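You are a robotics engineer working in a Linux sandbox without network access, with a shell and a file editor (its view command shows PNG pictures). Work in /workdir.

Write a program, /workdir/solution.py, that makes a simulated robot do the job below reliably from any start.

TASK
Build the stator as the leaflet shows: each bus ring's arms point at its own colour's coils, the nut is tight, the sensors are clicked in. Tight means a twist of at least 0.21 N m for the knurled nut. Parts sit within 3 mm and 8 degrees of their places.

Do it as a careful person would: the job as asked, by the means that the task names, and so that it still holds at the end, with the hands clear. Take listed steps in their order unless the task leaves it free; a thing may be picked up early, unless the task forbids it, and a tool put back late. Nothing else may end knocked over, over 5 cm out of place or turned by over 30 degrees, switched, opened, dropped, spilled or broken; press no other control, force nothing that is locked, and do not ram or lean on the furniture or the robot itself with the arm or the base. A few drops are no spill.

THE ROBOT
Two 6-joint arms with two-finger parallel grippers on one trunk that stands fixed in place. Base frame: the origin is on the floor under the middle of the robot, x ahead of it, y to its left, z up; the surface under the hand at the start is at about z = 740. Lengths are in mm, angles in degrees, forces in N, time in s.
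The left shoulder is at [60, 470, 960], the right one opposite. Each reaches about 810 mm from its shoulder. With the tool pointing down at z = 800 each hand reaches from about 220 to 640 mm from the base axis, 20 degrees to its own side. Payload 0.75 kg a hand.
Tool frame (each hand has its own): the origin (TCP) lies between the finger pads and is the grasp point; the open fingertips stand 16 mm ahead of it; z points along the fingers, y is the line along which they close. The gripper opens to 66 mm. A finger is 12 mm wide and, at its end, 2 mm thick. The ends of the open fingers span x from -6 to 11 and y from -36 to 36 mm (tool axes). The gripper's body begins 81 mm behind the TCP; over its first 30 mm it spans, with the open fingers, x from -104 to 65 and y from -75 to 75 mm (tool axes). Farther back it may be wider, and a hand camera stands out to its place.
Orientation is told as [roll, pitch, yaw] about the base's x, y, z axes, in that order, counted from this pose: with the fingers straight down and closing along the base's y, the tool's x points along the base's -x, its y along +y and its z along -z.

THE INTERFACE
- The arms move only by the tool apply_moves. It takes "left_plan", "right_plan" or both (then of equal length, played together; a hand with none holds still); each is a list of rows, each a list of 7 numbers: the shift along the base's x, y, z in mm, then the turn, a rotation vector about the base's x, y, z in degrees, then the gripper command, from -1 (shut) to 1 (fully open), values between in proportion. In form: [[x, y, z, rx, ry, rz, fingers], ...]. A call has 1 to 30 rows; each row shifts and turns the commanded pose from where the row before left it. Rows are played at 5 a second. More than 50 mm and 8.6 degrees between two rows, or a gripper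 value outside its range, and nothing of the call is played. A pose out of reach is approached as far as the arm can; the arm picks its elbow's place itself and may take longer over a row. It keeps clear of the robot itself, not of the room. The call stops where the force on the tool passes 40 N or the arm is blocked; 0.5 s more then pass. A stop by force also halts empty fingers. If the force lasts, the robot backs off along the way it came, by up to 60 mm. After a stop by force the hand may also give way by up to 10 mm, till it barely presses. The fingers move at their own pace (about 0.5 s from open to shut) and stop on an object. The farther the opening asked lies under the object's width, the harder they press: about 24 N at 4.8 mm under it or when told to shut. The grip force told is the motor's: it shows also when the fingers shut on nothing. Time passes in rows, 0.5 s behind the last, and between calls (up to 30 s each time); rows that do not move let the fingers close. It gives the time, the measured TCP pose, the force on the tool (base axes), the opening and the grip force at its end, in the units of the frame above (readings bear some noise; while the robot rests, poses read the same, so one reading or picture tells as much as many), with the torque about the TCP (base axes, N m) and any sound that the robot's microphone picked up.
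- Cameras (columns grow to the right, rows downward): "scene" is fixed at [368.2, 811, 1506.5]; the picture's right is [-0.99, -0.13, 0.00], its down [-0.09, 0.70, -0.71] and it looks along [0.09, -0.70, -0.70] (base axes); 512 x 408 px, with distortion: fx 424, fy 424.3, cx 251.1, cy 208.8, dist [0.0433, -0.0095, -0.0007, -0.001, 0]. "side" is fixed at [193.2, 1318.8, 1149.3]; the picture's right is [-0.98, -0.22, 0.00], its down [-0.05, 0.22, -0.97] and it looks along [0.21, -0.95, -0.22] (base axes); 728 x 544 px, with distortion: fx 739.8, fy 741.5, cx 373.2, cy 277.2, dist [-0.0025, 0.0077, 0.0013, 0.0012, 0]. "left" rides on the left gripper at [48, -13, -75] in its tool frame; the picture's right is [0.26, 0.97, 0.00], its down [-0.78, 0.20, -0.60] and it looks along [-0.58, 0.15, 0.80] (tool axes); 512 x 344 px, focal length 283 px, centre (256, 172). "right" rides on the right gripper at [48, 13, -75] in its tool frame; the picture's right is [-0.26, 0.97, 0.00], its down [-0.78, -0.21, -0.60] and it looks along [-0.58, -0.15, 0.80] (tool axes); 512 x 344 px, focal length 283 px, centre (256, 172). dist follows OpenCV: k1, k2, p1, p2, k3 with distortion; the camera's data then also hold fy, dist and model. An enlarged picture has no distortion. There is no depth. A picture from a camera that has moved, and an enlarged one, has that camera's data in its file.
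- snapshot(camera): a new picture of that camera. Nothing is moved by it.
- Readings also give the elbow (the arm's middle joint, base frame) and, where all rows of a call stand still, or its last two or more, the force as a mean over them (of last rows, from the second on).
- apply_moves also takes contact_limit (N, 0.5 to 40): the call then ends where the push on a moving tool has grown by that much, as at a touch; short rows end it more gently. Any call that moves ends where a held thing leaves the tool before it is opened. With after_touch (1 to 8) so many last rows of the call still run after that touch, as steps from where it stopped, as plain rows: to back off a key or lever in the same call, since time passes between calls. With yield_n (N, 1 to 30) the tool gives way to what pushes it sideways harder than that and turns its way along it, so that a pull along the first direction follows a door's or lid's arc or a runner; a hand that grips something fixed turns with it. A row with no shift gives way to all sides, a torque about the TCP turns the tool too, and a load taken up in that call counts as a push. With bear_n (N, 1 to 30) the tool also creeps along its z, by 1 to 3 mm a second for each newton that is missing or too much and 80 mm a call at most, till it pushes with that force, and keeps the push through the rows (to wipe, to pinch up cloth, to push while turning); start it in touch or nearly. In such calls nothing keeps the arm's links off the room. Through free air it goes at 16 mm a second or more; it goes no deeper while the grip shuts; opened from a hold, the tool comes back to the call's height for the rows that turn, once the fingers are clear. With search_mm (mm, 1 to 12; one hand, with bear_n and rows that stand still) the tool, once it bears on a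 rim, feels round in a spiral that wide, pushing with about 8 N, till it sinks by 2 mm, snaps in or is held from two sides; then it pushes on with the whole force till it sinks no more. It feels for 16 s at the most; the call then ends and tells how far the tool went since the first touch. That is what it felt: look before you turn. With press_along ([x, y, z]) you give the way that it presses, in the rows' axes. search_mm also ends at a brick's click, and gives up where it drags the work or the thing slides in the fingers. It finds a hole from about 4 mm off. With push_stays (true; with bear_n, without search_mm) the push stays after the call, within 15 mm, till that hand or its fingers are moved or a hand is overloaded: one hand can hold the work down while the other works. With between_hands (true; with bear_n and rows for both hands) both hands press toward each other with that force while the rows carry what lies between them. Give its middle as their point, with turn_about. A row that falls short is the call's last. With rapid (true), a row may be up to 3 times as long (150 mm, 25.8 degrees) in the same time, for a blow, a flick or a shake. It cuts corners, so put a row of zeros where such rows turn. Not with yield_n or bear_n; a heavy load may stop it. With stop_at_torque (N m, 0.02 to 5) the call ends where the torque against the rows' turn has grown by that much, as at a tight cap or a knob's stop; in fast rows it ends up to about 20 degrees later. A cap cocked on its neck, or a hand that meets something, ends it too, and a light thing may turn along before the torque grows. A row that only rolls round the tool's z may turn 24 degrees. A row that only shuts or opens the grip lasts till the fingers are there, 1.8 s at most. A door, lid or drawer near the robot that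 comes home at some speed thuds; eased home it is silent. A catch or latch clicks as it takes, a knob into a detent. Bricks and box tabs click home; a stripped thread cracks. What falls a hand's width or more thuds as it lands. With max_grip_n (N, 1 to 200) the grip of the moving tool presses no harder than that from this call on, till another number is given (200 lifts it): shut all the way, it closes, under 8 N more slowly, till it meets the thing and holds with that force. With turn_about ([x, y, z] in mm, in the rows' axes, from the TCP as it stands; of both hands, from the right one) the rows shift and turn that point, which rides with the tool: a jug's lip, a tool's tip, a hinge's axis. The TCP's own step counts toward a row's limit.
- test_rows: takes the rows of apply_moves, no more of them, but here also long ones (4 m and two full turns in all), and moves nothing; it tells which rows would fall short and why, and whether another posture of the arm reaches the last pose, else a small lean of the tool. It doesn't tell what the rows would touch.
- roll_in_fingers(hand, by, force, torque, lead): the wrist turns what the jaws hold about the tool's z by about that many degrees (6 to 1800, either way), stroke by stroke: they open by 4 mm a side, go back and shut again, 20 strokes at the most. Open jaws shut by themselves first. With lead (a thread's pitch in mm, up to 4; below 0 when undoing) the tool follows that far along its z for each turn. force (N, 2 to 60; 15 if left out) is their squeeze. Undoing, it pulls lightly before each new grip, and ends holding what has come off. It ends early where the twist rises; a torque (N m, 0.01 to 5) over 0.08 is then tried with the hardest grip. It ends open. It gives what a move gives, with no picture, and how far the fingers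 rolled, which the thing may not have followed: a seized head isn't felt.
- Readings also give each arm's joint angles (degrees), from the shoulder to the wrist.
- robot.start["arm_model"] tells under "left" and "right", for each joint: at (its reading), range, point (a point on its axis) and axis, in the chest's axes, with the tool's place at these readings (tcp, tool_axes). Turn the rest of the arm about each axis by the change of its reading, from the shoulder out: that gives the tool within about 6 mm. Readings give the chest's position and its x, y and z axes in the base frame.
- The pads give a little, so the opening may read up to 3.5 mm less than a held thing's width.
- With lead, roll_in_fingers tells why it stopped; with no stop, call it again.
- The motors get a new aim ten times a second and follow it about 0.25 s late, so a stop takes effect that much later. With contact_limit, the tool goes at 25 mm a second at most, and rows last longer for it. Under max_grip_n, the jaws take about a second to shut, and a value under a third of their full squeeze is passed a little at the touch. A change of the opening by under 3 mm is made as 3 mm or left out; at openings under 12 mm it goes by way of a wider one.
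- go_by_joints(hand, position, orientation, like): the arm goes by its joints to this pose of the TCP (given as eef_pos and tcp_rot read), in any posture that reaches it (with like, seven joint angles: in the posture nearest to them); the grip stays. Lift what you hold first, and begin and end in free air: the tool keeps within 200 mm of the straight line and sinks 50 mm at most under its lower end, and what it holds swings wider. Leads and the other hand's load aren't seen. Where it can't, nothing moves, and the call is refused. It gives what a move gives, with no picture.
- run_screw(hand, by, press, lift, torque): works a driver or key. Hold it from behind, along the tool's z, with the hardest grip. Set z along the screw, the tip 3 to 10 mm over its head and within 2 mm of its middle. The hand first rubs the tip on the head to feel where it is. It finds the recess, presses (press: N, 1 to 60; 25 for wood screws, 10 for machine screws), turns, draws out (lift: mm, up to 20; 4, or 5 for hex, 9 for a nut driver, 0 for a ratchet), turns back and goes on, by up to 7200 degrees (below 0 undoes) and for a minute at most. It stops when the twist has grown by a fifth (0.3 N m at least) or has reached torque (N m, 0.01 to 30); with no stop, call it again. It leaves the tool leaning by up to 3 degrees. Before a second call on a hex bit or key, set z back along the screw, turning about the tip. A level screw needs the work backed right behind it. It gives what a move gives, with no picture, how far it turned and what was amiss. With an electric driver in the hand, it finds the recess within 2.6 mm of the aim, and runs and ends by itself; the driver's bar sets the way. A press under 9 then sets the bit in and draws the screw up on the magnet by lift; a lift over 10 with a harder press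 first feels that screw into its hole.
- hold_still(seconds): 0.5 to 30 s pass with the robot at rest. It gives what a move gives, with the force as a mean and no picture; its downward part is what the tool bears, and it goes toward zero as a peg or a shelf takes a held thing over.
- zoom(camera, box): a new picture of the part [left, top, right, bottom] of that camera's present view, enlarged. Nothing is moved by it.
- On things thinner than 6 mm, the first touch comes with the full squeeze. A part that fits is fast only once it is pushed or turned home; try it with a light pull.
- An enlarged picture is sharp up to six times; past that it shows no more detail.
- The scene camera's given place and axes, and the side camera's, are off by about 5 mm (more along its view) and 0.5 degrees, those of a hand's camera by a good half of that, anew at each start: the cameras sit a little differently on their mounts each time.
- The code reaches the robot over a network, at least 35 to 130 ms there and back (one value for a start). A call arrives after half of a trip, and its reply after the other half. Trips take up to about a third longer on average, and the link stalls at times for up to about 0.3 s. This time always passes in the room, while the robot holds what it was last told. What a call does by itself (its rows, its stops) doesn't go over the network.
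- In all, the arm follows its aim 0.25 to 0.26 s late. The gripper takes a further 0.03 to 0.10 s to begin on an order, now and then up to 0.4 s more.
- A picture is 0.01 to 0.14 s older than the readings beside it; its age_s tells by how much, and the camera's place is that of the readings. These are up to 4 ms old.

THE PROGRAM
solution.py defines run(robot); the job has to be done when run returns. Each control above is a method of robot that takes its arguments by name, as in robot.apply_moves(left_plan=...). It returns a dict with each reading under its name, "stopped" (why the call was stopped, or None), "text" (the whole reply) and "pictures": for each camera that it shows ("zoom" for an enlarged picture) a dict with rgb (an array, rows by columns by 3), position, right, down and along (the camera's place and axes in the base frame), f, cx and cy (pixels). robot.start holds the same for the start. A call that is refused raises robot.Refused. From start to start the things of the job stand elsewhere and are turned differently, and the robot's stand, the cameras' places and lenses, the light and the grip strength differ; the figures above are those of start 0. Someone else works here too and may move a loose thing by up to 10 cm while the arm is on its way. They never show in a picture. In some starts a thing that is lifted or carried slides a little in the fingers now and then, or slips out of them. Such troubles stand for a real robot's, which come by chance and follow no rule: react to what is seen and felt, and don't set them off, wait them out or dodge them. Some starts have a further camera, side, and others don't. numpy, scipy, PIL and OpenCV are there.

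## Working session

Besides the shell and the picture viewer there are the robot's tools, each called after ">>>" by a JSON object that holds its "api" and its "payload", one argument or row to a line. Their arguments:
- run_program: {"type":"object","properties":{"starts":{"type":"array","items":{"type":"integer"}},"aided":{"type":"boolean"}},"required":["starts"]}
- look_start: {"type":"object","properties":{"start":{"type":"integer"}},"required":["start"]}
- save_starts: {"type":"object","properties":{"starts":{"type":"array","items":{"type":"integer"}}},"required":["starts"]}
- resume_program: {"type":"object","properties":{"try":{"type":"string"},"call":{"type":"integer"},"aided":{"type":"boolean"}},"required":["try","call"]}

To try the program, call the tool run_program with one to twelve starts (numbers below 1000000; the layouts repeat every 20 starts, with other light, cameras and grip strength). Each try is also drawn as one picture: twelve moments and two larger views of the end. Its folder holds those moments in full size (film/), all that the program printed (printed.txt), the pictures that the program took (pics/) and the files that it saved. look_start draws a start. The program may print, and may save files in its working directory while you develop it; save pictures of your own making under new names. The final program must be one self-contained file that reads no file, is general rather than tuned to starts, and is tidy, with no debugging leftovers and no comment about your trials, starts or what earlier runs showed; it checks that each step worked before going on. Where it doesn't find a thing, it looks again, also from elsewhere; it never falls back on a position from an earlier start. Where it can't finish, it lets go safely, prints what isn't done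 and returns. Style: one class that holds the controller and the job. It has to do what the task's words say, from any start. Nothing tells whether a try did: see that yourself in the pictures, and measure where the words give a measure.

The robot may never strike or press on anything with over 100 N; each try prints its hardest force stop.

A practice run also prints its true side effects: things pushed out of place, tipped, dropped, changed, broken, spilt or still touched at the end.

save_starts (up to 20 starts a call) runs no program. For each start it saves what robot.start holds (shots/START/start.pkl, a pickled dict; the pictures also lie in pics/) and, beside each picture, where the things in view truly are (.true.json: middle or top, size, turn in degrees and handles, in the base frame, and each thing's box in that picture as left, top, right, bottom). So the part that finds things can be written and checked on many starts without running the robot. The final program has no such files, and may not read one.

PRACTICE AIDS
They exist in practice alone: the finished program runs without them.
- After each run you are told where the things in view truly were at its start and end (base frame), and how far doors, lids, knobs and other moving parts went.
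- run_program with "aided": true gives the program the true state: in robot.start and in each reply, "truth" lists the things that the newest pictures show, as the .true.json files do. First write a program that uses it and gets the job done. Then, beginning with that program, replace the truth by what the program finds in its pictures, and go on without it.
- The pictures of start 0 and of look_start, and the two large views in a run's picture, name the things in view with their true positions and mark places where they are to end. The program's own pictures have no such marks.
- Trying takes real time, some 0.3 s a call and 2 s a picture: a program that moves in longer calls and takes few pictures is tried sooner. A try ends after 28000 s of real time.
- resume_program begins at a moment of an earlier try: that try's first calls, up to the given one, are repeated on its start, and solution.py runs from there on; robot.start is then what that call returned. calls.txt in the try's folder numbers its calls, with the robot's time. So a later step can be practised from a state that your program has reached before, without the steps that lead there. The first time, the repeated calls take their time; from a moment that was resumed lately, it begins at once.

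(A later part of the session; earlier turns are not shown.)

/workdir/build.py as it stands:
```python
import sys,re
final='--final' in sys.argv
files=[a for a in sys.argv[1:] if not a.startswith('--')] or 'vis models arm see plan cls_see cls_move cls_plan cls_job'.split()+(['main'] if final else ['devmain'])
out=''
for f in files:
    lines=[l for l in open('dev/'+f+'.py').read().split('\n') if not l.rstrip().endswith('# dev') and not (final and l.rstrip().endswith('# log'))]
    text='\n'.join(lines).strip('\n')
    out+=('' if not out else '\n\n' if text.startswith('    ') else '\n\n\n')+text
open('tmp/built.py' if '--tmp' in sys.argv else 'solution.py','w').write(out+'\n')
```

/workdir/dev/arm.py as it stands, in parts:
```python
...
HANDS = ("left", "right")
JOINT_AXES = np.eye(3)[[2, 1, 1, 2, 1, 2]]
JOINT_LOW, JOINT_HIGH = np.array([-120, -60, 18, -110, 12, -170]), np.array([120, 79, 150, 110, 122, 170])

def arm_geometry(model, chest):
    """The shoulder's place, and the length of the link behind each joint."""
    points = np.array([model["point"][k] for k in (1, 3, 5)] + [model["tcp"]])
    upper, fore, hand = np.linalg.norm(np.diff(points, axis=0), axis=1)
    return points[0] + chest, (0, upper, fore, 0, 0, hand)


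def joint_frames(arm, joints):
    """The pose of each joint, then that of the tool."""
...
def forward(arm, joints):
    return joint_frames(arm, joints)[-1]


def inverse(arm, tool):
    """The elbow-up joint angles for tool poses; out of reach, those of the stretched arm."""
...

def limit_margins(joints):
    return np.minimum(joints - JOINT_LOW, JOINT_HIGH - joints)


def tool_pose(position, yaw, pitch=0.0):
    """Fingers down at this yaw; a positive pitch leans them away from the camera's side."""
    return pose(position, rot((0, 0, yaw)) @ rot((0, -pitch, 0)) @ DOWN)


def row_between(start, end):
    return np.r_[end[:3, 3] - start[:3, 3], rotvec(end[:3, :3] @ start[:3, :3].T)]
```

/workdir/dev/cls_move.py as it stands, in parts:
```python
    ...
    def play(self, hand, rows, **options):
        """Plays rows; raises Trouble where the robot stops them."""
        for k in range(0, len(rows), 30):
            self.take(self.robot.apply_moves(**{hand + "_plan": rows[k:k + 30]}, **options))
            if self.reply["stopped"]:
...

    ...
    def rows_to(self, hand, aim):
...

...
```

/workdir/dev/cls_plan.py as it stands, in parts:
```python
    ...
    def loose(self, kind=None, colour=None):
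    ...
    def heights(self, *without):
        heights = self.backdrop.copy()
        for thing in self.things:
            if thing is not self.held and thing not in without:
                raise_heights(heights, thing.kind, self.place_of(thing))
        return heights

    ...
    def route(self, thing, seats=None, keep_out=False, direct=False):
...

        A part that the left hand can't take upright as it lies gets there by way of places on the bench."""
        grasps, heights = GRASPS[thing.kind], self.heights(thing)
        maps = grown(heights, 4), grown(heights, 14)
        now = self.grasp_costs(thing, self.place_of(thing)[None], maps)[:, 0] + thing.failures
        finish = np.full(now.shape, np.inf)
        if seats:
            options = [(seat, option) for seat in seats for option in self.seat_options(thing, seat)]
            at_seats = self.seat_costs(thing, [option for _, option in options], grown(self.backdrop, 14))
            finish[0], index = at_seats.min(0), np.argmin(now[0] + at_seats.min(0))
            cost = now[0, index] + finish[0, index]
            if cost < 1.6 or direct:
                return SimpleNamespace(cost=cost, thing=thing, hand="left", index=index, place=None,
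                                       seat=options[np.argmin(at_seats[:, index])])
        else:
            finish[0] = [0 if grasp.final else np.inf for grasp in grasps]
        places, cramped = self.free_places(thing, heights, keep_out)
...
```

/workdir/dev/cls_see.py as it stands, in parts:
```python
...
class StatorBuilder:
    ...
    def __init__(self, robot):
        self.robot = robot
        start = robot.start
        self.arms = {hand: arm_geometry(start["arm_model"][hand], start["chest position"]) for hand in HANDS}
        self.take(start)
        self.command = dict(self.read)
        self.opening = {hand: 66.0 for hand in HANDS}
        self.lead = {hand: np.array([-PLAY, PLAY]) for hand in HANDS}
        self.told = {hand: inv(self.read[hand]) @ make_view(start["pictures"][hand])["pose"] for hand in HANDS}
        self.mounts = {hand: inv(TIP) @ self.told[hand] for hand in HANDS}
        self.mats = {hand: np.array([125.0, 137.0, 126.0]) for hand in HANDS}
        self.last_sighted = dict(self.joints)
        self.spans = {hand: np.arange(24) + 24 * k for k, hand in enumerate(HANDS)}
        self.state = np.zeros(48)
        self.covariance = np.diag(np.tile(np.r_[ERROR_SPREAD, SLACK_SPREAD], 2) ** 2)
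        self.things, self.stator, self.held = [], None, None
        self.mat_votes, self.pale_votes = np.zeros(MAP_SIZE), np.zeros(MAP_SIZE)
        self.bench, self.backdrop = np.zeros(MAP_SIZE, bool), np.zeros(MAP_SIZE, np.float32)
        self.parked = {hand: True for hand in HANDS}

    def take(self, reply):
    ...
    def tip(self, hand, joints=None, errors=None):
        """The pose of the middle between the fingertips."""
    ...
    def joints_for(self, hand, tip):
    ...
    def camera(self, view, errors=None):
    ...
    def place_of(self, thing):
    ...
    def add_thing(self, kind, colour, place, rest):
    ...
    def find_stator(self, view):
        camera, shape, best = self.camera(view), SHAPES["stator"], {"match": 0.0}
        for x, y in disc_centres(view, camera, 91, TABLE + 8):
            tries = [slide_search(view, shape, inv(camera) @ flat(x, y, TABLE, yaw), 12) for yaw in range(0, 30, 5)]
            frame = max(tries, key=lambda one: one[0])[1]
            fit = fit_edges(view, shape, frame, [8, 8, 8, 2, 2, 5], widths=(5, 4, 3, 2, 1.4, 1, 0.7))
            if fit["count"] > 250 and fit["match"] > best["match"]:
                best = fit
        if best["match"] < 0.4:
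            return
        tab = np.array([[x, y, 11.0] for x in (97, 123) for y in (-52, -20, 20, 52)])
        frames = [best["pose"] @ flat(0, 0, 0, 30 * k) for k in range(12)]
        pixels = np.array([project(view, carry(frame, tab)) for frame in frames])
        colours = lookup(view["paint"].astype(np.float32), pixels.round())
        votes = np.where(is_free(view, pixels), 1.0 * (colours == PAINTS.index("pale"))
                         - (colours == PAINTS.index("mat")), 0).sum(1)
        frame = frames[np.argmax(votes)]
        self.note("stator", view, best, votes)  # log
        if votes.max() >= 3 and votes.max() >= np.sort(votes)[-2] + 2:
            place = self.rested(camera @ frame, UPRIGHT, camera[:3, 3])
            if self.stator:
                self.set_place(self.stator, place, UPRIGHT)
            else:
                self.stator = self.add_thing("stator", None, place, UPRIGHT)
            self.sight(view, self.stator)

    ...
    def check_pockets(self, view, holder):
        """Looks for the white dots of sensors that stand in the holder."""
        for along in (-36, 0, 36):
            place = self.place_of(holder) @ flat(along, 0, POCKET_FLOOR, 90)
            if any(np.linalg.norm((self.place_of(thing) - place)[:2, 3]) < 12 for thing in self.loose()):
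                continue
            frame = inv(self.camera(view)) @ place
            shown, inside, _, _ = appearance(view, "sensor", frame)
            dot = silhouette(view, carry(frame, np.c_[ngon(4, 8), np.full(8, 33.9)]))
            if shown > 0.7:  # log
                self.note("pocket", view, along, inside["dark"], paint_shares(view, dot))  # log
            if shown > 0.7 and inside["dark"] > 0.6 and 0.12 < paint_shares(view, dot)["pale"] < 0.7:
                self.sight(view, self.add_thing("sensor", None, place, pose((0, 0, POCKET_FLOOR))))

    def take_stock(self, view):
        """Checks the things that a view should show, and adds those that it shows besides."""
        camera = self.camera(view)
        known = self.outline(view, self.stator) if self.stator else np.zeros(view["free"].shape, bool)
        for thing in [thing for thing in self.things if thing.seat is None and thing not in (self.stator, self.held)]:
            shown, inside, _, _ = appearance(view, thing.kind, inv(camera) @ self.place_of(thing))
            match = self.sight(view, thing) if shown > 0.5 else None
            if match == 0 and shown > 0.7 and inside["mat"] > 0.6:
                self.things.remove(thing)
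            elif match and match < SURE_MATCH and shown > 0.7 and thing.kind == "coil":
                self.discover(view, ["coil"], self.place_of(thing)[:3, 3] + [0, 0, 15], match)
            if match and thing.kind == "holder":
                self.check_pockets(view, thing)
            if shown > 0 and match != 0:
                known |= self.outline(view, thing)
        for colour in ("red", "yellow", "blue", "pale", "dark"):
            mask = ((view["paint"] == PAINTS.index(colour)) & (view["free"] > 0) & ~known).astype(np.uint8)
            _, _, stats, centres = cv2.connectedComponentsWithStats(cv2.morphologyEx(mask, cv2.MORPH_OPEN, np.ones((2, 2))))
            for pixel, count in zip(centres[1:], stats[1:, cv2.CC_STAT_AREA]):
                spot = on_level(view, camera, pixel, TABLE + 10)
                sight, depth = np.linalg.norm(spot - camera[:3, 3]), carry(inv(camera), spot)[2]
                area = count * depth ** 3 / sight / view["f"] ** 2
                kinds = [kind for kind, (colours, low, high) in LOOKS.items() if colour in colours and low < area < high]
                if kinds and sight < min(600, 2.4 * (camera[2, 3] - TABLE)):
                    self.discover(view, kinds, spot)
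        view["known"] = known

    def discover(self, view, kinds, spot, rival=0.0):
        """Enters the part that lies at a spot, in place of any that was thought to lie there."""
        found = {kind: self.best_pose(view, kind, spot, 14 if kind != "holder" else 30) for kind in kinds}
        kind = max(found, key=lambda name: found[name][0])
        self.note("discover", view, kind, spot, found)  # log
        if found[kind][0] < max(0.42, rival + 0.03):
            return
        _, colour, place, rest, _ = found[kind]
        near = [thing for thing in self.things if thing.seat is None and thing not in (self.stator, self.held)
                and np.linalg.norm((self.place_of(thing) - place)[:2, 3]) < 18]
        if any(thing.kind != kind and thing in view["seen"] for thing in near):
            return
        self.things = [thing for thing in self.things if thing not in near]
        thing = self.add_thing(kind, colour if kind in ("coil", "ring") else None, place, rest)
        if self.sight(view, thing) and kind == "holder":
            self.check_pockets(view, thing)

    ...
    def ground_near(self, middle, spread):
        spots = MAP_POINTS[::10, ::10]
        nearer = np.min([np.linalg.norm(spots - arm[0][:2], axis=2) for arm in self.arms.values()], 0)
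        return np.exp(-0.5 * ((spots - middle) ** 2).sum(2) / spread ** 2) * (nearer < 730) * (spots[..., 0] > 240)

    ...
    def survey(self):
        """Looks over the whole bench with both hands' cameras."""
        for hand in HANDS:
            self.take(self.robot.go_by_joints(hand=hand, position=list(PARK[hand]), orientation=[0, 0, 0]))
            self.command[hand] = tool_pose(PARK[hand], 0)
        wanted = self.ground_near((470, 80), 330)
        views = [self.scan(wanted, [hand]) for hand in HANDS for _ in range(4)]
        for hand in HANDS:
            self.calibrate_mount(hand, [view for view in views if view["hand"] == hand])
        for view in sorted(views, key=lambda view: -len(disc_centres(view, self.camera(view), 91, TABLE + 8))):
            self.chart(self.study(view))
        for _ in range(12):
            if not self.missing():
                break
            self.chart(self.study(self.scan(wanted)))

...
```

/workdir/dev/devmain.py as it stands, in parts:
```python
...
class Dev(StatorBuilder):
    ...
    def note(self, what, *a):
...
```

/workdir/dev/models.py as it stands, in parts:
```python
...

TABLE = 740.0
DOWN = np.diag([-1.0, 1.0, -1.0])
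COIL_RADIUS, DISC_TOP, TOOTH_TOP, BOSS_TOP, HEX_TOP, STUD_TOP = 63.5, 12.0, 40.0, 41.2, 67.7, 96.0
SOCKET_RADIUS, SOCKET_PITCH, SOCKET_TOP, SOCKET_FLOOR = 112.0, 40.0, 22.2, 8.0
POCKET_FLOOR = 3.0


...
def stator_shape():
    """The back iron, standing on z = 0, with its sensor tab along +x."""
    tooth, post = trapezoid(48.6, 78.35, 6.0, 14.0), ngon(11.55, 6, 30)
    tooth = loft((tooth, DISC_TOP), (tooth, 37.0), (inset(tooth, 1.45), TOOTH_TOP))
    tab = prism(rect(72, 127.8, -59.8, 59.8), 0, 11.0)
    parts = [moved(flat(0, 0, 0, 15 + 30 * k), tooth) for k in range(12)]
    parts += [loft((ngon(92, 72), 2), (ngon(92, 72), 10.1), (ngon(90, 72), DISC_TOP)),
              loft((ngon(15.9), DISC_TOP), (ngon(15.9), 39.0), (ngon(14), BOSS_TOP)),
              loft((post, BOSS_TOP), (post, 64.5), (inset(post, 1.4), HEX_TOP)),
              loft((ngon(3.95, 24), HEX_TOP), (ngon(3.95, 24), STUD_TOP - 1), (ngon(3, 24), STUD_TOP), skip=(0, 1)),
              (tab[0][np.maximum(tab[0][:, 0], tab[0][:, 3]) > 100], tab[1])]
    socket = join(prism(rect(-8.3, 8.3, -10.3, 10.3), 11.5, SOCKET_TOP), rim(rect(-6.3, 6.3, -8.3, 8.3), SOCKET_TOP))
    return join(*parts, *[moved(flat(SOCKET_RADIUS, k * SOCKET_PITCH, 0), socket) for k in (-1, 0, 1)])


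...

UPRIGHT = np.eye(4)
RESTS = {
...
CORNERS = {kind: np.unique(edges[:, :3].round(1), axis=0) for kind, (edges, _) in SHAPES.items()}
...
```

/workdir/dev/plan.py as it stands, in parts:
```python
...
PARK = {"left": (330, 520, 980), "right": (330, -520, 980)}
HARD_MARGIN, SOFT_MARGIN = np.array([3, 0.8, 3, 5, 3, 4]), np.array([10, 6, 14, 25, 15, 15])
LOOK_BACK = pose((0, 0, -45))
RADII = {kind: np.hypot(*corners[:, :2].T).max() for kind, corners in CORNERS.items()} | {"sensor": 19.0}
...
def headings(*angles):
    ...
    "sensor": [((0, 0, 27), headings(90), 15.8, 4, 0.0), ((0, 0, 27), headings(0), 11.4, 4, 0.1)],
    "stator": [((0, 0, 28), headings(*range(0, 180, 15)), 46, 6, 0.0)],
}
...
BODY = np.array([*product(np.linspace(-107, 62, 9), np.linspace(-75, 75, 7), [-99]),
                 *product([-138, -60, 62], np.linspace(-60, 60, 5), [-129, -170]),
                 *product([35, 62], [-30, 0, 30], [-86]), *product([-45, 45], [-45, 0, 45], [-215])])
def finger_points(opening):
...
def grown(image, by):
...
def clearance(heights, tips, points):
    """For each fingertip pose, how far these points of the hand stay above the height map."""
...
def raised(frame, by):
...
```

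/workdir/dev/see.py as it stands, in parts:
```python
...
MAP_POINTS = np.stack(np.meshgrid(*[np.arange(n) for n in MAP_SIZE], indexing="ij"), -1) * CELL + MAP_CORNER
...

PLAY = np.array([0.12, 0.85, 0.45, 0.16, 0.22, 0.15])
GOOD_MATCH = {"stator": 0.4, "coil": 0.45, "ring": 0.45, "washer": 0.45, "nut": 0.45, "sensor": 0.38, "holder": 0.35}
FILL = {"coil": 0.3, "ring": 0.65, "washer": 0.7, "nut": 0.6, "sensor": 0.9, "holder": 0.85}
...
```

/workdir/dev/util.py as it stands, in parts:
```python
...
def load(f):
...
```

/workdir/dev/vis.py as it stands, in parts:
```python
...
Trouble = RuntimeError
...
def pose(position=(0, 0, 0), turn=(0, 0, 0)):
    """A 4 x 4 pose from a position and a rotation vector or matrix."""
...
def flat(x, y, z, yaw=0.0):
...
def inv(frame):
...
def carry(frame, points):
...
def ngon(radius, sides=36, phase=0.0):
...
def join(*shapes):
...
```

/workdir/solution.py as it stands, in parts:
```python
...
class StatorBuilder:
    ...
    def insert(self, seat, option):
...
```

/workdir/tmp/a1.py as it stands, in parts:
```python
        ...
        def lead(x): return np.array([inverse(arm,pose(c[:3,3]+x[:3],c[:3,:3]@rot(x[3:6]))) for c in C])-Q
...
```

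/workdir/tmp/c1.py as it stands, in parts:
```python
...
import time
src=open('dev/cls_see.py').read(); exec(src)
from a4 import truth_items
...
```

```bash
cd /workdir; sed -n 1,52p runs/018_start1/printed.txt | cut -c1-200
```

```text
zero
  q2   -1   -2   -4   -5   -5   -5   -6   -5
  q3  -14  -12  -11  -12  -13  -13  -13  -17
  q5   17   14   15   16   18   18   19   22
tiny
  q2   -6   -7   -8  -13  -13  -11  -14  -13  -14  -16  -17  -18
  q3  -14  -15  -16  -10  -10  -17  -12  -16  -12  -10   -6   -3
  q5   21   22   24   12   14   17   17   19   17   15   13   12
  in    0   12   24   36   48   60   72   84   96   96   84   72   60   48   36   24   12    0  -12  -24  -36  -48  -60  -72  -84  -96  -96  -84  -72  -60  -48  -36  -24  -12    0
joint 5
  q2  -15  -12  -14  -14  -15  -15  -16  -17  -21  -20  -19  -16  -23  -22  -22  -20  -18  -18  -23  -24  -15  -16  -17  -17  -22  -20  -20  -22  -21  -18  -20  -20  -22  -19  -20
  q3  -12  -18  -15  -15  -12  -16  -13  -11   -4   -8  -11  -19  -18  -18  -18  -24  -27  -30  -22  -21  -41  -37  -34  -34  -28  -34  -34  -30  -31  -31  -28  -28    4   -2   -3
  q5   26   30   29   29   78   81   80   79  125  128  130  138  123   52   52   55   57   59   38   38   15  -16  -17  -17  -29  -34  -34  -47  -46  -19  -20  -20  -40   14   16
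  in    0   15   30   45   60   75   90  105  120  120  105   90   75   60   45   30   15    0  -15  -30  -45  -60  -75  -90 -105 -120 -120 -105  -90  -75  -60  -45  -30  -15    0
joint 3
  q2  -17  -18  -23  -19  -19  -18  -21  -18  -20  -20  -22  -21  -22  -18  -25  -25  -28  -20  -28  -19  -21  -20  -15  -16  -20  -21  -21  -17  -14  -13  -15  -17  -14  -19  -18
  q3   -9  -10    7   -1    3   53   59   87   89   89   94   78   49   35   45   40    7  -34  -61  -97  -94 -103 -115 -150 -143 -140 -145 -151 -157 -156 -113 -107  -81  -57  -42
  q5   19   21   -1   12   10  -12  -16   -5   -6   -6   11   26   58   67    3    7   33   67   71   88   57   55   60   75   54   42   46   48   41   40   27   23   15    7   10
  in    0   25   50   75  100  125  150  175  200  200  175  150  125  100   75   50   25    0  -25  -50  -75 -100 -125 -150 -175 -200 -200 -175 -150 -125 -100  -75  -50  -25    0
joint 2
  q2  -19  -14  -15   -8   15   46   69   69  119  119  119  125  126  124  124  118  117  108   61   49   50  -14  -20  -32  -72  -90  -98  -97  -98  -95  -98 -101 -104 -102  -99
  q3  -39  -45  -39  -47  -27  -35  -34  -30  -21  -20  -20  -42  -46  -49  -52  -46  -57  -47  -40  -43  -51  -50  -44  -48  -58  -54  -48  -47  -13   -1    0    0  -14  -20  -13
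  q5    8   19   26   27   23   12   15    1   24   23   23   70   64   49   51   41   41   30   33   37   53   27   26   72   50   66   58   25    2   -3   27   22   41   44    3
['left_eef_pos', 'left_tcp_rot', 'left_ft_force', 'left_torque', 'left_opening', 'left_finger_force', 'left_joint angles', 'left_elbow', "left joints allow a turn about the tool's z of"]
turned 959.5 axis [-0.7 -0.3 87.6] q6 159.3 lag 0.7 open 30.5 [10.5, -8.0, -4.8] twist 0.04 {}
centred 967.2 axis [-0.5 -1.  87.6] q6 -159.8 lag 0.3 open 42.5 [2.4, -1.8, -1.0] twist -0.02 {}
turned 977.8 axis [ 0.2 -0.4 86.8] q6 159.3 lag 0.7 open 30.5 [0.6, -0.9, -0.3] twist 0.02 {}
centred 983.7 axis [ 1.6 -1.3 86.2] q6 -160.5 lag 0.3 open 41.5 [-5.5, 4.1, -2.6] twist 0.04 {}
turned 995.3 axis [ 1.7 -0.9 85.3] q6 159.1 lag 0.9 open 30.7 [6.2, -5.5, -0.5] twist 0.06 {}
centred 1001.3 axis [ 1.2 -1.5 84. ] q6 -160.5 lag 0.4 open 41.5 [-3.6, 3.2, -0.6] twist 0.06 {}
turned 1012.7 axis [ 1.8 -1.1 83.8] q6 159.3 lag 0.7 open 30.7 [0.5, -0.6, 0.0] twist 0.07 {}
centred 1019.5 axis [-0.4 -0.3 82.4] q6 -159.5 lag 0.3 open 41.5 [-1.4, 3.1, -1.0] twist -0.01 {}
turned 1030.5 axis [ 0.3 -0.5 81.3] q6 159.5 lag 0.5 open 30.7 [1.8, -2.6, -0.1] twist 0.02 {}
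centred 1036.5 axis [ 0.2 -0.2 82.2] q6 -159.8 lag 0.3 open 41.8 [4.5, -3.5, 0.5] twist -0.03 {}
turned 1047.2 axis [ 0.3 -0.6 81.2] q6 159.8 lag 0.2 open 31.0 [4.3, -3.5, 0.2] twist 0.03 {}
centred 1053.3 axis [ 0.9  0.2 79.3] q6 -159.1 lag -0.3 open 42.0 [1.5, -1.2, -2.5] twist -0.04 {}
turned 1064.4 axis [ 0.6 -0.6 78.1] q6 159.6 lag 0.4 open 31.0 [6.7, -5.9, -0.1] twist 0.07 {}
centred 1070.2 axis [-0.3  0.5 80.2] q6 -158.7 lag -0.3 open 42.0 [3.7, -3.5, -1.0] twist -0.02 {}
turned 1080.3 axis [ 1.4  0.2 80.2] q6 -21.2 lag 0.0 open 31.0 [-4.2, 5.3, 0.1] twist -0.23 {'stopped': 'stopped in row 17 (left hand): the torque grew by the amount asked; the commanded pose is now t
   nut 0.61 [-0.   -0.09 77.17]
tight 1090.6 axis [-5.3 -2.9 99.4] q6 -152.3 lag 2.3 open 0.0 [1.7, -1.6, 0.4] twist 0.01 {}
tight 1091.6 axis [-7.1 -2.2 99.4] q6 -142.2 lag 2.2 open 0.0 [7.2, -5.6, 0.5] twist 0.05 {}
tight 1092.8 axis [-6.6 -1.8 99.3] q6 -132.3 lag 2.3 open 0.0 [2.6, -2.2, -0.4] twist 0.02 {}
tight 1094.0 axis [-6.5 -2.5 97.2] q6 -122.3 lag 2.3 open 0.0 [7.6, -7.0, 0.7] twist -0.05 {}
tight 1095.2 axis [-6.7 -2.2 95.8] q6 -112.5 lag 2.5 open 0.0 [7.3, -7.4, -0.6] twist 0.02 {}
tight 1096.1 axis [-6.1 -2.4 93.9] q6 -102.6 lag 2.6 open 0.0 [9.6, -9.0, -1.4] twist 0.05 {}
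tight 1097.1 axis [-6.5 -1.7 94.1] q6 -92.6 lag 2.6 open 0.0 [12.1, -9.5, -0.8] twist 0.03 {}
tight 1098.1 axis [-6.1 -1.2 94.3] q6 -82.7 lag 2.7 open 0.0 [12.5, -9.1, 0.4] twist 0.05 {}
tight 1099.1 axis [-5.3 -2.1 94.2] q6 -72.6 lag 2.6 open 0.0 [4.7, -4.7, -2.0] twist 0.01 {}
tight 1100.1 axis [-5.5 -1.8 94.3] q6 -62.3 lag 2.3 open 0.0 [5.9, -5.5, -1.1] twist 0.04 {}
tight 1101.3 axis [-5.4 -0.1 94.5] q6 -52.1 lag 2.1 open 0.0 [10.4, -9.4, -1.3] twist 0.06 {}
tight 1102.3 axis [-5.1 -0.  94.4] q6 -42.1 lag 2.1 open 0.0 [10.6, -10.2, -0.9] twist 0.05 {}
```

```bash
cd /workdir; cat > dev/exp7.py <<'E'
def run(robot):
    np.set_printoptions(precision=2, suppress=True, linewidth=200)
    B = Dev(robot)
    B.note = lambda *a: None
    h = "left"
    arm = B.arms[h]
    def sync(target):
        e = Rotation.from_matrix(target[:3, :3] @ DOWN.T).as_euler("xyz", degrees=True)
        B.take(robot.go_by_joints(hand=h, position=list(map(float, target[:3, 3])), orientation=list(map(float, e)), like=B.reply[h + "_joint angles"]))
        B.command[h] = target
    def lag(tag):
        print(tag, B.reply["clock"], "aim-q", inverse(arm, B.command[h]) - B.joints[h], "read", B.read[h][:3, 3], B.reply["stopped"])
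    sync(tool_pose((440, 140, 900), 10))
    lag("synced")
    q0 = B.joints[h].copy()
    mid = inverse(arm, B.command[h])
    def series(tag, aims, w):
        out = []
        for aim in aims:
            B.play(h, B.rows_to(h, aim + np.eye(6)[5] * w) + B.rows_to(h, aim))
            out.append(B.joints[h] - q0)
        out = np.array(out)
        print(tag)
        for j in (1, 2, 4):
            print("  q%d" % (j + 1), " ".join("%4d" % round(100 * x) for x in out[:, j]))
    stairs = np.r_[np.arange(0, 9), np.arange(7, -9, -1), np.arange(-7, 1)]
    for j, size in ((4, 0.12), (2, 0.15), (1, 0.25)):
        print("  in", " ".join("%4d" % round(100 * x) for x in stairs * size))
        series("joint %d" % (j + 1), [mid + np.eye(6)[j] * size * k for k in stairs], 1.6)
    def probe(tag):
        for s in (1, -1, 0):
            B.play(h, B.rows_to(h, mid + s * np.array([1, 3, 2, 1.5, 1.5, 3])) + [[0.0] * 6 + [1.0]] * 2)
            if s: lag(tag)
    probe("probe")
    for k in range(2):
        B.take(robot.apply_moves(left_plan=[[0, 0, 0, 0, 0, -8.0, 1]] * 5, stop_at_torque=0.02))
        print(B.reply["text"][-150:])
        B.command[h] = B.read[h]
        lag("stopped")
        B.take(robot.hold_still(seconds=1)); lag("held")
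        probe("after stop")
        sync(forward(arm, mid)); lag("synced")
        probe("after sync")
E
python3 build.py vis models arm see plan cls_see cls_move cls_plan cls_job devmain exp7
```

```text
(no output)
```

>>> {"api": "run_program", "payload": {
  "starts": [1]
}}

```text
start 1: the program ran to its end; ended at 129 s after 121 calls; force stops 0; side effects: none; picture: runs/019_start1/film.png
truly, at the start (base frame, mm): stator back iron middle [430.0, 140.0, 789.0], turned -90.0 degrees; red coil middle [451.0, 304.0, 752.0], turned 176.0 degrees; red coil middle [413.0, -99.0, 752.0], turned 67.0 degrees; yellow coil middle [354.0, 330.0, 752.0], turned 83.0 degrees; yellow coil middle [290.0, -97.0, 752.0], turned -22.0 degrees; blue coil middle [435.0, 495.0, 752.0], turned 55.0 degrees; blue coil middle [324.0, -268.0, 752.0], turned 160.0 degrees; red coil middle [288.0, 402.0, 752.0], turned -139.0 degrees; red coil middle [348.0, -172.0, 752.0], turned -104.0 degrees; yellow coil middle [424.0, 402.0, 752.0], turned -88.0 degrees; yellow coil middle [277.0, 31.0, 752.0], turned 10.0 degrees; blue coil middle [384.0, 575.0, 752.0], turned 112.0 degrees; blue coil middle [483.0, -19.0, 752.0], turned 64.0 degrees; red bus ring middle [626.0, 419.0, 744.0], turned 120.0 degrees; yellow bus ring middle [662.0, 560.0, 744.0], turned 168.0 degrees; blue bus ring middle [566.0, 302.0, 744.0], turned -176.0 degrees
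truly, at the end (base frame, mm): stator back iron middle [430.0, 140.0, 789.0], turned -90.0 degrees; red coil middle [451.0, 304.0, 752.0], turned 176.0 degrees; red coil middle [413.0, -99.0, 752.0], turned 67.0 degrees; yellow coil middle [354.0, 330.0, 752.0], turned 83.0 degrees; yellow coil middle [290.0, -97.0, 752.0], turned -22.0 degrees; blue coil middle [435.0, 495.0, 752.0], turned 55.0 degrees; blue coil middle [324.0, -268.0, 752.0], turned 160.0 degrees; red coil middle [288.0, 402.0, 752.0], turned -139.0 degrees; red coil middle [348.0, -172.0, 752.0], turned -104.0 degrees; yellow coil middle [424.0, 402.0, 752.0], turned -88.0 degrees; yellow coil middle [277.0, 31.0, 752.0], turned 10.0 degrees; blue coil middle [384.0, 575.0, 752.0], turned 112.0 degrees; blue coil middle [483.0, -19.0, 752.0], turned 64.0 degrees; red bus ring middle [626.0, 419.0, 744.0], turned 120.0 degrees; yellow bus ring middle [662.0, 560.0, 744.0], turned 168.0 degrees; blue bus ring middle [566.0, 302.0, 744.0], turned -176.0 degrees
  -13  -13  -15  -23  -28  -13  -36  -33  -12  -10  -13    2    0   -5    0    2   10  -15  -18  -25  -28   -6  -38  -43  -39
  in    0   25   50   75  100  125  150  175  200  175  150  125  100   75   50   25    0  -25  -50  -75 -100 -125 -150 -175 -200 -175 -150 -125 -100  -75  -50  -25    0
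joint 2
  q2   52   57   66   93   93  137  147  173  198  201  199  205  200  201  196  195  192  151  136  120   59   56   41   10   -4  -14  -15  -19  -19  -18  -22  -12   40
  q3  -50  -42  -43  -49  -29  -31  -38  -32  -40  -37  -35  -49  -46  -50  -47  -49  -52  -48  -56  -68  -53  -56  -56  -63  -67  -58  -62  -52  -52  -58  -54  -57  -64
  q5  -38  -44    5    4  -50  -28  -24  -28  -24  -36  -16   -1  -26  -16  -22  -12   -8   -5   10   18  -50   -8   -8   -4   -1    0   -3  -23  -25   16  -18  -30   16
probe 101.3 aim-q [ 0.13 -0.37 -0.09  0.18  0.17  0.24] read [432.6 162.1 861.3] None
probe 102.7 aim-q [ 0.01 -2.07 -0.75 -0.33 -0.05  0.07] read [440.3 122.5 914.9] None
 allow a turn about the tool's z of: [180.0, -160.0]
chest position: [0.1, 0.0, 960.1]
chest axes: [[1.0, 0.0, 0.0], [0.0, 1.0, 0.0], [0.0, 0.0, 1.0]]
stopped 105.5 aim-q [0. 0. 0. 0. 0. 0.] read [438.7 141.3 892.8] None
held 107.0 aim-q [-0.    0.02 -0.07 -0.    0.05 -0.  ] read [438.6 141.4 892.6] None
after stop 109.0 aim-q [ 0.24  0.19  0.39 -0.51 -0.32 -0.33] read [434.9 162.  868.5] None
after stop 110.4 aim-q [ 0.15 -1.44 -0.31 -0.75 -0.7  -0.19] read [440.6 122.5 922.8] None
synced 112.4 aim-q [ 0.12 -0.21 -0.26 -0.25  0.01 -0.02] read [438.8 140.8 896.9] None
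after sync 113.6 aim-q [ 0.03 -0.42  0.1   0.09  0.24  0.18] read [434.2 162.2 861.7] None
after sync 115.0 aim-q [-0.03 -2.17 -0.4  -0.12 -0.21 -0.02] read [440.9 121.6 915.9] None
 allow a turn about the tool's z of: [180.0, -160.0]
chest position: [0.1, 0.0, 960.1]
chest axes: [[1.0, 0.0, 0.0], [0.0, 1.0, 0.0], [0.0, 0.0, 1.0]]
stopped 118.2 aim-q [0. 0. 0. 0. 0. 0.] read [439.3 142.  890.5] None
held 119.7 aim-q [-0.03 -0.04 -0.11  0.02  0.05 -0.03] read [439.1 142.4 889.6] None
after stop 121.7 aim-q [ 0.45  0.36  0.53 -0.49 -0.49 -0.12] read [434.  160.3 870.6] None
after stop 123.1 aim-q [ 0.55 -1.88  1.31 -0.83 -1.74  0.53] read [440.9 117.7 927.3] None
synced 125.1 aim-q [ 0.16 -0.42  0.11 -0.23 -0.29  0.02] read [438.9 140.1 896.9] None
after sync 126.3 aim-q [ 0.   -0.2  -0.11  0.09  0.09  0.14] read [433.4 163.2 862.7] None
after sync 127.7 aim-q [-0.27 -1.76 -1.05 -0.01 -0.04 -0.38] read [440.5 124.3 916.2] None
```

```bash
cd /workdir; sed -n 1,22p runs/019_start1/printed.txt | cut -c1-200
```

```text
synced 1.2 aim-q [-0.11 -0.29 -0.96 -0.13 -0.19  0.32] read [436.6 144.8 892.7] None
  in    0   12   24   36   48   60   72   84   96   84   72   60   48   36   24   12    0  -12  -24  -36  -48  -60  -72  -84  -96  -84  -72  -60  -48  -36  -24  -12    0
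joint 5
  q2   10   12   18   18   20   19   19   24   21   25   27   25   33   34   34   35   34   35   34   35   35   37   42   43   43   40   41   43   49   48   49   49   44
  q3  -30  -31  -40  -39  -38  -29  -28  -42  -42  -46  -48  -46  -64  -63  -62  -57  -54  -56  -55  -54  -53  -56  -51  -50  -49  -39  -32  -37  -47  -47  -47  -47  -37
  q5  -10  -10    0   -2   19   24   22   81   76   76   76   70   43   41   40   -1   -4   -2  -46  -48  -49  -48 -121 -122 -124 -130 -130  -85  -66  -65  -66  -66  -22
  in    0   15   30   45   60   75   90  105  120  105   90   75   60   45   30   15    0  -15  -30  -45  -60  -75  -90 -105 -120 -105  -90  -75  -60  -45  -30  -15    0
joint 3
  q2   46   48   52   47   51   46   48   47   53   53   54   50   52   54   48   46   53   55   54   52   55   54   55   49   54   52   51   57   56   55   55   53   52
  q3  -58  -60  -59  -13    3   50   45   44   44   44   45   49   46   14   22   13  -42  -48  -50  -92  -99 -100 -120 -145 -165 -160 -157 -141 -137 -134  -89  -82  -55
  q5   11   11    5  -36  -34  -48  -23  -21  -13  -13  -15  -23  -28  -13  -36  -33  -12  -10  -13    2    0   -5    0    2   10  -15  -18  -25  -28   -6  -38  -43  -39
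  in    0   25   50   75  100  125  150  175  200  175  150  125  100   75   50   25    0  -25  -50  -75 -100 -125 -150 -175 -200 -175 -150 -125 -100  -75  -50  -25    0
joint 2
  q2   52   57   66   93   93  137  147  173  198  201  199  205  200  201  196  195  192  151  136  120   59   56   41   10   -4  -14  -15  -19  -19  -18  -22  -12   40
  q3  -50  -42  -43  -49  -29  -31  -38  -32  -40  -37  -35  -49  -46  -50  -47  -49  -52  -48  -56  -68  -53  -56  -56  -63  -67  -58  -62  -52  -52  -58  -54  -57  -64
  q5  -38  -44    5    4  -50  -28  -24  -28  -24  -36  -16   -1  -26  -16  -22  -12   -8   -5   10   18  -50   -8   -8   -4   -1    0   -3  -23  -25   16  -18  -30   16
probe 101.3 aim-q [ 0.13 -0.37 -0.09  0.18  0.17  0.24] read [432.6 162.1 861.3] None
probe 102.7 aim-q [ 0.01 -2.07 -0.75 -0.33 -0.05  0.07] read [440.3 122.5 914.9] None
 allow a turn about the tool's z of: [180.0, -160.0]
chest position: [0.1, 0.0, 960.1]
chest axes: [[1.0, 0.0, 0.0], [0.0, 1.0, 0.0], [0.0, 0.0, 1.0]]
stopped 105.5 aim-q [0. 0. 0. 0. 0. 0.] read [438.7 141.3 892.8] None
```

```bash
cd /workdir; python3 build.py; cat > tmp/e1.py <<'E'
import sys,pickle,glob; sys.path.insert(0,'.')
import numpy as np
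from solution import *
from scipy.optimize import least_squares
np.set_printoptions(precision=2,suppress=True,linewidth=200)
M=[]
for f in sys.argv[1:]:
    D=pickle.load(open(f+'/log.pkl','rb'))
    M+=[dict(m,f=f) for m in D['log'] if m['what']=='move' and m['learn']>0]
print(len(M))
for j in range(6):
  for name,sel in (('long',lambda m:abs(m['run'][j])>6),('mid',lambda m:1<abs(m['run'][j])<=6),('short',lambda m:0.15<abs(m['run'][j])<=1)):
    S=[m for m in M if sel(m)]
    if len(S)<12: continue
    q=np.radians([m['q'] for m in S]); s=np.sign([m['run'][j] for m in S]); y=np.array([m['seen'][j] for m in S])
    re=300*np.sin(q[:,1]+q[:,2])/300; r=(306*np.sin(q[:,1])+300*re)/500
    t=np.sin(q[:,1]+q[:,2]+q[:,4])
    X={1:np.c_[s*0+1,r-1,s,s*(r-1)],2:np.c_[s*0+1,re-1,s,s*(re-1)],4:np.c_[s*0+1,t,s]}.get(j,np.c_[s*0+1,s])
    c=least_squares(lambda c:X@c-y,np.zeros(X.shape[1]),loss='soft_l1',f_scale=0.2).x
    e=X@c-y
    print(j,name,len(S),c,'mad-sd %.2f'%(1.48*np.median(abs(e))),'p95 %.2f'%np.percentile(abs(e),95))
E
python3 tmp/e1.py runs/012_start1; grep -l '"move"' runs/010_start1/solution.py runs/011_start1/solution.py
```

```text
324
0 long 68 [0.05 0.14] mad-sd 0.22 p95 0.45
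0 short 66 [0.1  0.19] mad-sd 0.15 p95 0.36
1 long 66 [-1.36 -1.98  0.99  1.19] mad-sd 0.25 p95 0.62
1 mid 106 [-1.36 -1.71  0.87  0.73] mad-sd 0.23 p95 0.94
1 short 97 [-1.39 -1.72  0.84  0.02] mad-sd 0.28 p95 1.01
2 long 52 [-0.36  0.11  0.44 -0.19] mad-sd 0.34 p95 1.47
2 mid 81 [0.06 0.95 0.57 1.02] mad-sd 0.59 p95 1.94
2 short 137 [-0.03  0.76  0.43  0.12] mad-sd 0.43 p95 1.13
3 long 13 [-0.13  0.32] mad-sd 0.13 p95 1.48
3 mid 23 [-0.03  0.16] mad-sd 0.13 p95 3.21
3 short 119 [-0.03  0.1 ] mad-sd 0.15 p95 0.32
4 long 79 [-0.06 -0.72  0.14] mad-sd 0.30 p95 0.77
4 mid 106 [-0.19 -0.2   0.26] mad-sd 0.32 p95 0.89
4 short 94 [-0.23 -0.28  0.17] mad-sd 0.45 p95 0.98
5 long 70 [0.11 0.23] mad-sd 0.34 p95 0.63
5 mid 19 [0.35 0.26] mad-sd 0.27 p95 2.52
5 short 104 [0.19 0.16] mad-sd 0.23 p95 0.49
runs/010_start1/solution.py
runs/011_start1/solution.py
```

```bash
cd /workdir; cp -r dev tmp/dev_012; python3 - <<'E'
import re
def sub(f,a,b,n=1):
    s=open('dev/'+f).read()
    assert s.count(a)>=1,(f,a)
    open('dev/'+f,'w').write(s.replace(a,b) if n==0 else s.replace(a,b,n))
sub('models.py','63.5, 12.0, 40.0, 41.2, 67.7, 96.0','63.5, 13.8, 41.8, 43.0, 69.5, 97.8')
sub('models.py','112.0, 40.0, 22.2, 8.0','112.0, 40.0, 24.0, 8.0')
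sub('models.py','(tooth, 37.0)','(tooth, 38.8)')
sub('models.py','-59.8, 59.8), 0, 11.0)','-59.8, 59.8), 1.8, 12.8)')
sub('models.py','(ngon(92, 72), 2), (ngon(92, 72), 10.1)','(ngon(92, 72), 3.8), (ngon(92, 72), 11.9)')
sub('models.py','(ngon(15.9), 39.0)','(ngon(15.9), 40.8)')
sub('models.py','(post, 64.5)','(post, 66.3)')
sub('models.py','-10.3, 10.3), 11.5,','-10.3, 10.3), 13.3,')
sub('cls_see.py','91, TABLE + 8)','91, TABLE + 10)',0)
sub('cls_see.py','[x, y, 11.0]','[x, y, 12.8]')
sub('plan.py','[((0, 0, 28), headings(*range(0, 180, 15)), 46','[((0, 0, 30), headings(*range(0, 180, 15)), 46')
sub('see.py','PLAY = np.array([0.12, 0.85, 0.45, 0.16, 0.22, 0.15])\n','')
sub('arm.py','''

def arm_geometry''','''JOINT_STIFFNESS = np.array([4.0, 5.0, 4.0, 0.8, 0.8, 0.3])


def arm_geometry''')
sub('arm.py','''def limit_margins''','''def trailing(arm, joints):
    """By how much the joints' aims must lead them against sag and friction: turning back, and turning on."""
    load = np.linalg.norm((joint_frames(arm, joints)[4][:3, 3] - arm[0])[:2]) / 500 - 1
    sag = np.array([0, -1.3 - 1.7 * load, -0.15, 0, -0.1, 0])
    friction = np.array([0.14, 0.88 + 0.9 * load, 0.38, 0.14, 0.16, 0.2])
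    return np.array([sag - friction, sag + friction])


def bending(arm, joints, force):
    """By how much the joints' aims must lead them for the tool to push with a force."""
    *frames, tool = joint_frames(arm, joints)
    torques = [frame[:3, :3] @ axis @ np.cross(tool[:3, 3] - frame[:3, 3], force) for frame, axis in zip(frames, JOINT_AXES)]
    return np.array(torques) / 1000 / JOINT_STIFFNESS


def limit_margins''')
sub('cls_see.py','''        self.opening = {hand: 66.0 for hand in HANDS}
        self.lead = {hand: np.array([-PLAY, PLAY]) for hand in HANDS}
''','''        self.aim = dict(self.joints)
        self.opening = {hand: 66.0 for hand in HANDS}
        self.lead = {hand: np.zeros((2, 6)) for hand in HANDS}
''')
sub('cls_see.py','''            self.take(self.robot.go_by_joints(hand=hand, position=list(PARK[hand]), orientation=[0, 0, 0]))
            self.command[hand] = tool_pose(PARK[hand], 0)
''','''            self.go_to(hand, inverse(self.arms[hand], tool_pose(PARK[hand], 0)))
''')
sub('cls_see.py','''if kinds and sight < min(600, 2.4 * (camera[2, 3] - TABLE)):''','''if kinds and spot[0] > BENCH_EDGE and sight < min(600, 2.4 * (camera[2, 3] - TABLE)):''')
sub('cls_see.py','(spots[..., 0] > 240)','(spots[..., 0] > BENCH_EDGE)')
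sub('models.py','TABLE = 740.0','TABLE, BENCH_EDGE = 740.0, 235.0')
sub('cls_see.py','''        self.things = [thing for thing in self.things if thing not in near]
        thing = self.add_thing(kind, colour if kind in ("coil", "ring") else None, place, rest)
''','''        self.things = [thing for thing in self.things if thing not in near]
        thing = self.add_thing(kind, colour if kind in ("coil", "ring") else None, place, rest)
''')
sub('cls_see.py','''        view["known"] = known
''','''        for holder, sensor in product([thing for thing in self.things if thing.kind == "holder"], self.loose("sensor")):
            x, y, _ = np.abs((inv(self.place_of(holder)) @ self.place_of(sensor))[:3, 3])
            if x < 64 and y < 17 and sensor is not self.held and sensor.rest is not POCKET and sensor in self.things:
                self.things.remove(sensor)
        view["known"] = known
''')
sub('cls_see.py','''place, pose((0, 0, POCKET_FLOOR))))''','''place, POCKET))''')
sub('cls_see.py','''self.place_of(holder) @ flat(along, 0, POCKET_FLOOR, 90)''','''self.place_of(holder) @ flat(along, 0, 0, 90) @ POCKET''')
sub('models.py','POCKET_FLOOR = 3.0\n','')
sub('models.py','UPRIGHT = np.eye(4)','UPRIGHT, POCKET = np.eye(4), pose((0, 0, 3))')
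sub('cls_plan.py','''        heights = self.backdrop.copy()
''','''        heights = np.maximum(self.backdrop, PLATFORM)
''')
sub('plan.py','''LOOK_BACK =''','''PLATFORM = np.float32(135 * (MAP_POINTS[..., 0] < 182))
LOOK_BACK =''')
sub('cls_plan.py','grown(self.backdrop, 14))','grown(np.maximum(self.backdrop, PLATFORM), 14))')
E
cat > dev/cls_move.py <<'E'
    # ---- Moving

    def leads(self, hand, joints):
        return trailing(self.arms[hand], joints) + self.lead[hand]

    def go_to(self, hand, aim):
        """Sets the joints' aims outright, so that the commanded pose is known exactly."""
        target = forward(self.arms[hand], aim)
        turn = Rotation.from_matrix(target[:3, :3] @ DOWN).as_euler("xyz", degrees=True)
        try:
            self.take(self.robot.go_by_joints(hand=hand, position=target[:3, 3].tolist(), orientation=turn.tolist(),
                                              like=self.reply[hand + "_joint angles"]))
        except self.robot.Refused as refusal:
            self.note("refused", refusal)  # log
            self.command[hand], self.aim[hand] = self.read[hand], self.joints[hand]
        else:
            self.command[hand], self.aim[hand] = target, aim

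    def play(self, hand, rows, **options):
        """Plays rows; where the robot stops them, holds the arm there and raises Trouble."""
        for k in range(0, len(rows), 30):
            self.take(self.robot.apply_moves(**{hand + "_plan": rows[k:k + 30]}, **options))
            stop = self.reply["stopped"]
            if stop:
                self.go_to(hand, self.joints[hand] + self.leads(hand, self.joints[hand]).mean(0))
                raise Trouble(stop)

    def line(self, hand, start, end, step):
        """Joint angles that take the fingertips straight from one posture to another, easing out."""
        shares = np.linspace(0, 1, 9)
        tips = [self.tip(hand, start + share * (end - start)) for share in shares]
        turn = 8 * max(np.linalg.norm(row_between(a, b)[3:]) for a, b in zip(tips, tips[1:]))
        first, shift = tips[0][:3, 3], tips[-1][:3, 3] - tips[0][:3, 3]
        steps = np.ones(int(np.ceil(max(np.linalg.norm(shift) / step, turn / 7.5) + 0.6)))
        steps[-1] = 0.35
        path = []
        for share in np.cumsum(steps) / steps.sum():
            blend = start + share * (end - start)
            joints = self.joints_for(hand, pose(first + share * shift, self.tip(hand, blend)[:3, :3]))
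            path.append(joints if limit_margins(joints).min() > 0 and np.abs(joints - blend).max() < 60 else blend)
        return path

    def rows_to(self, hand, aim, force=(0, 0, 0)):
        self.aim[hand] = aim
        aim = aim + bending(self.arms[hand], aim, force)
        target = forward(self.arms[hand], aim.clip(JOINT_LOW - 4, JOINT_HIGH + 1))
        row, self.command[hand] = row_between(self.command[hand], target), target
        parts = int(np.ceil(max(np.linalg.norm(row[:3]) / 49.5, np.linalg.norm(row[3:]) / 8.5, 0.5)))
        return [[*map(float, row / parts), self.opening[hand] / 33 - 1]] * parts

    def move(self, hand, *goals, step=44.0, learn=np.inf, force=(0, 0, 0)):
        """Takes the fingertips through these poses, pushing with a force, and gives the miss as a shift and a turn.

        Each joint is led by as much as it has been trailing; a miss over learn counts as a touch, not as trailing."""
        path = [self.joints[hand]]
        for goal in goals:
            path += self.line(hand, path[-1], self.joints_for(hand, goal).clip(JOINT_LOW, JOINT_HIGH), step)
        reached, run, rows = path[0], np.zeros(6), []
        for joints in path[1:]:
            change, (back, on) = joints - reached, self.leads(hand, joints)
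            moving = np.abs(change) > 0.03
            run, reached = np.where(moving, change, run), np.where(moving, joints, reached)
            rows += self.rows_to(hand, np.where(moving, joints + np.where(change > 0, on, back), self.aim[hand]), force)
        self.play(hand, rows)
        miss = row_between(goals[-1], self.tip(hand))
        self.note("move", hand, miss, self.aim[hand] - self.joints[hand], run, self.leads(hand, path[-1]), learn, len(rows))  # log
        if np.linalg.norm(miss[:3]) < learn:
            lag = (reached - self.joints[hand]).clip(-1, 1) * (run != 0) * (np.abs(run) < 2.5)
            self.lead[hand] += lag * np.where([run < 0, run > 0], 0.45, 0.2)
        return miss

    def settle(self, hand, goal, within, tries):
        """Moves to a pose and corrects until the readings agree with it."""
        for _ in range(tries):
            miss = self.move(hand, goal, step=15.0, learn=7.0)
            if np.linalg.norm(miss[:2]) < within and abs(miss[2]) < 1.5 and np.abs(miss[3:]).max() < 1.2 * within:
                break
        return miss

    def relax(self, hand):
        """Stops pushing, where the hand is."""
        self.play(hand, self.rows_to(hand, self.joints[hand] + self.leads(hand, self.joints[hand]).mean(0)))

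    def roll(self, hand, angle, step, **options):
        """Turns the last joint alone to an angle."""
        by = angle - self.aim[hand][5]
        count = int(np.ceil(abs(by) / step + 1e-6))
        row = [0.0, 0.0, 0.0, *map(float, self.command[hand][:3, 2] * by / count), self.opening[hand] / 33 - 1]
        self.command[hand], self.aim[hand] = self.command[hand] @ flat(0, 0, 0, by), np.r_[self.aim[hand][:5], angle]
        self.play(hand, [row] * count, **options)

    def fingers(self, hand, opening):
        """Opens or shuts the fingers. A brief touch on the way, which reads as a lost hold, doesn't stop them."""
        self.opening[hand] = float(np.clip(opening, 0, 66))
        rows = [[0.0] * 6 + [self.opening[hand] / 33 - 1]]
        try:
            self.play(hand, rows)
        except Trouble:
            self.play(hand, rows)
        return self.reply[hand + "_opening"]

    def travel(self, hand, goal, margin=12.0):
        """Goes to a pose, no higher over the things between than it has to. The other arm makes room first."""
        other = HANDS[hand == "left"]
        if not self.parked[other]:
            self.park(other)
        self.parked[hand] = False
        self.cross(hand, goal, margin)

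    def cross(self, hand, goal, margin):
        start = self.tip(hand)
        path = self.line(hand, self.joints[hand], self.joints_for(hand, goal), 8.0)
        tips = np.array([self.tip(hand, joints) for joints in path])
        points = [BODY, finger_points(self.opening[hand])]
        if self.held:
            points.append(carry(self.held.grip, CORNERS[self.held.kind]))
        lacking = margin - clearance(grown(self.heights(), 14), tips, np.vstack(points))
        height = (tips[:, 2, 3] + lacking)[lacking > 0].max(initial=0)
        over = [raised(end, height - end[2, 3]) for end in (start, goal) if height > end[2, 3]]
        self.move(hand, *over, goal)

    def park(self, hand):
        self.parked[hand] = True
        self.cross(hand, tool_pose(PARK[hand], 0), 25.0)
E
grep -n "like\|Refused" -r runs/019_start1/printed.txt | head; python3 -c "
import json;j=json.load(open('start0/pics/000_left.json'));print(j.keys())"
```

```text
dict_keys(['position', 'right', 'down', 'along', 'f', 'cx', 'cy', 'age_s'])
```

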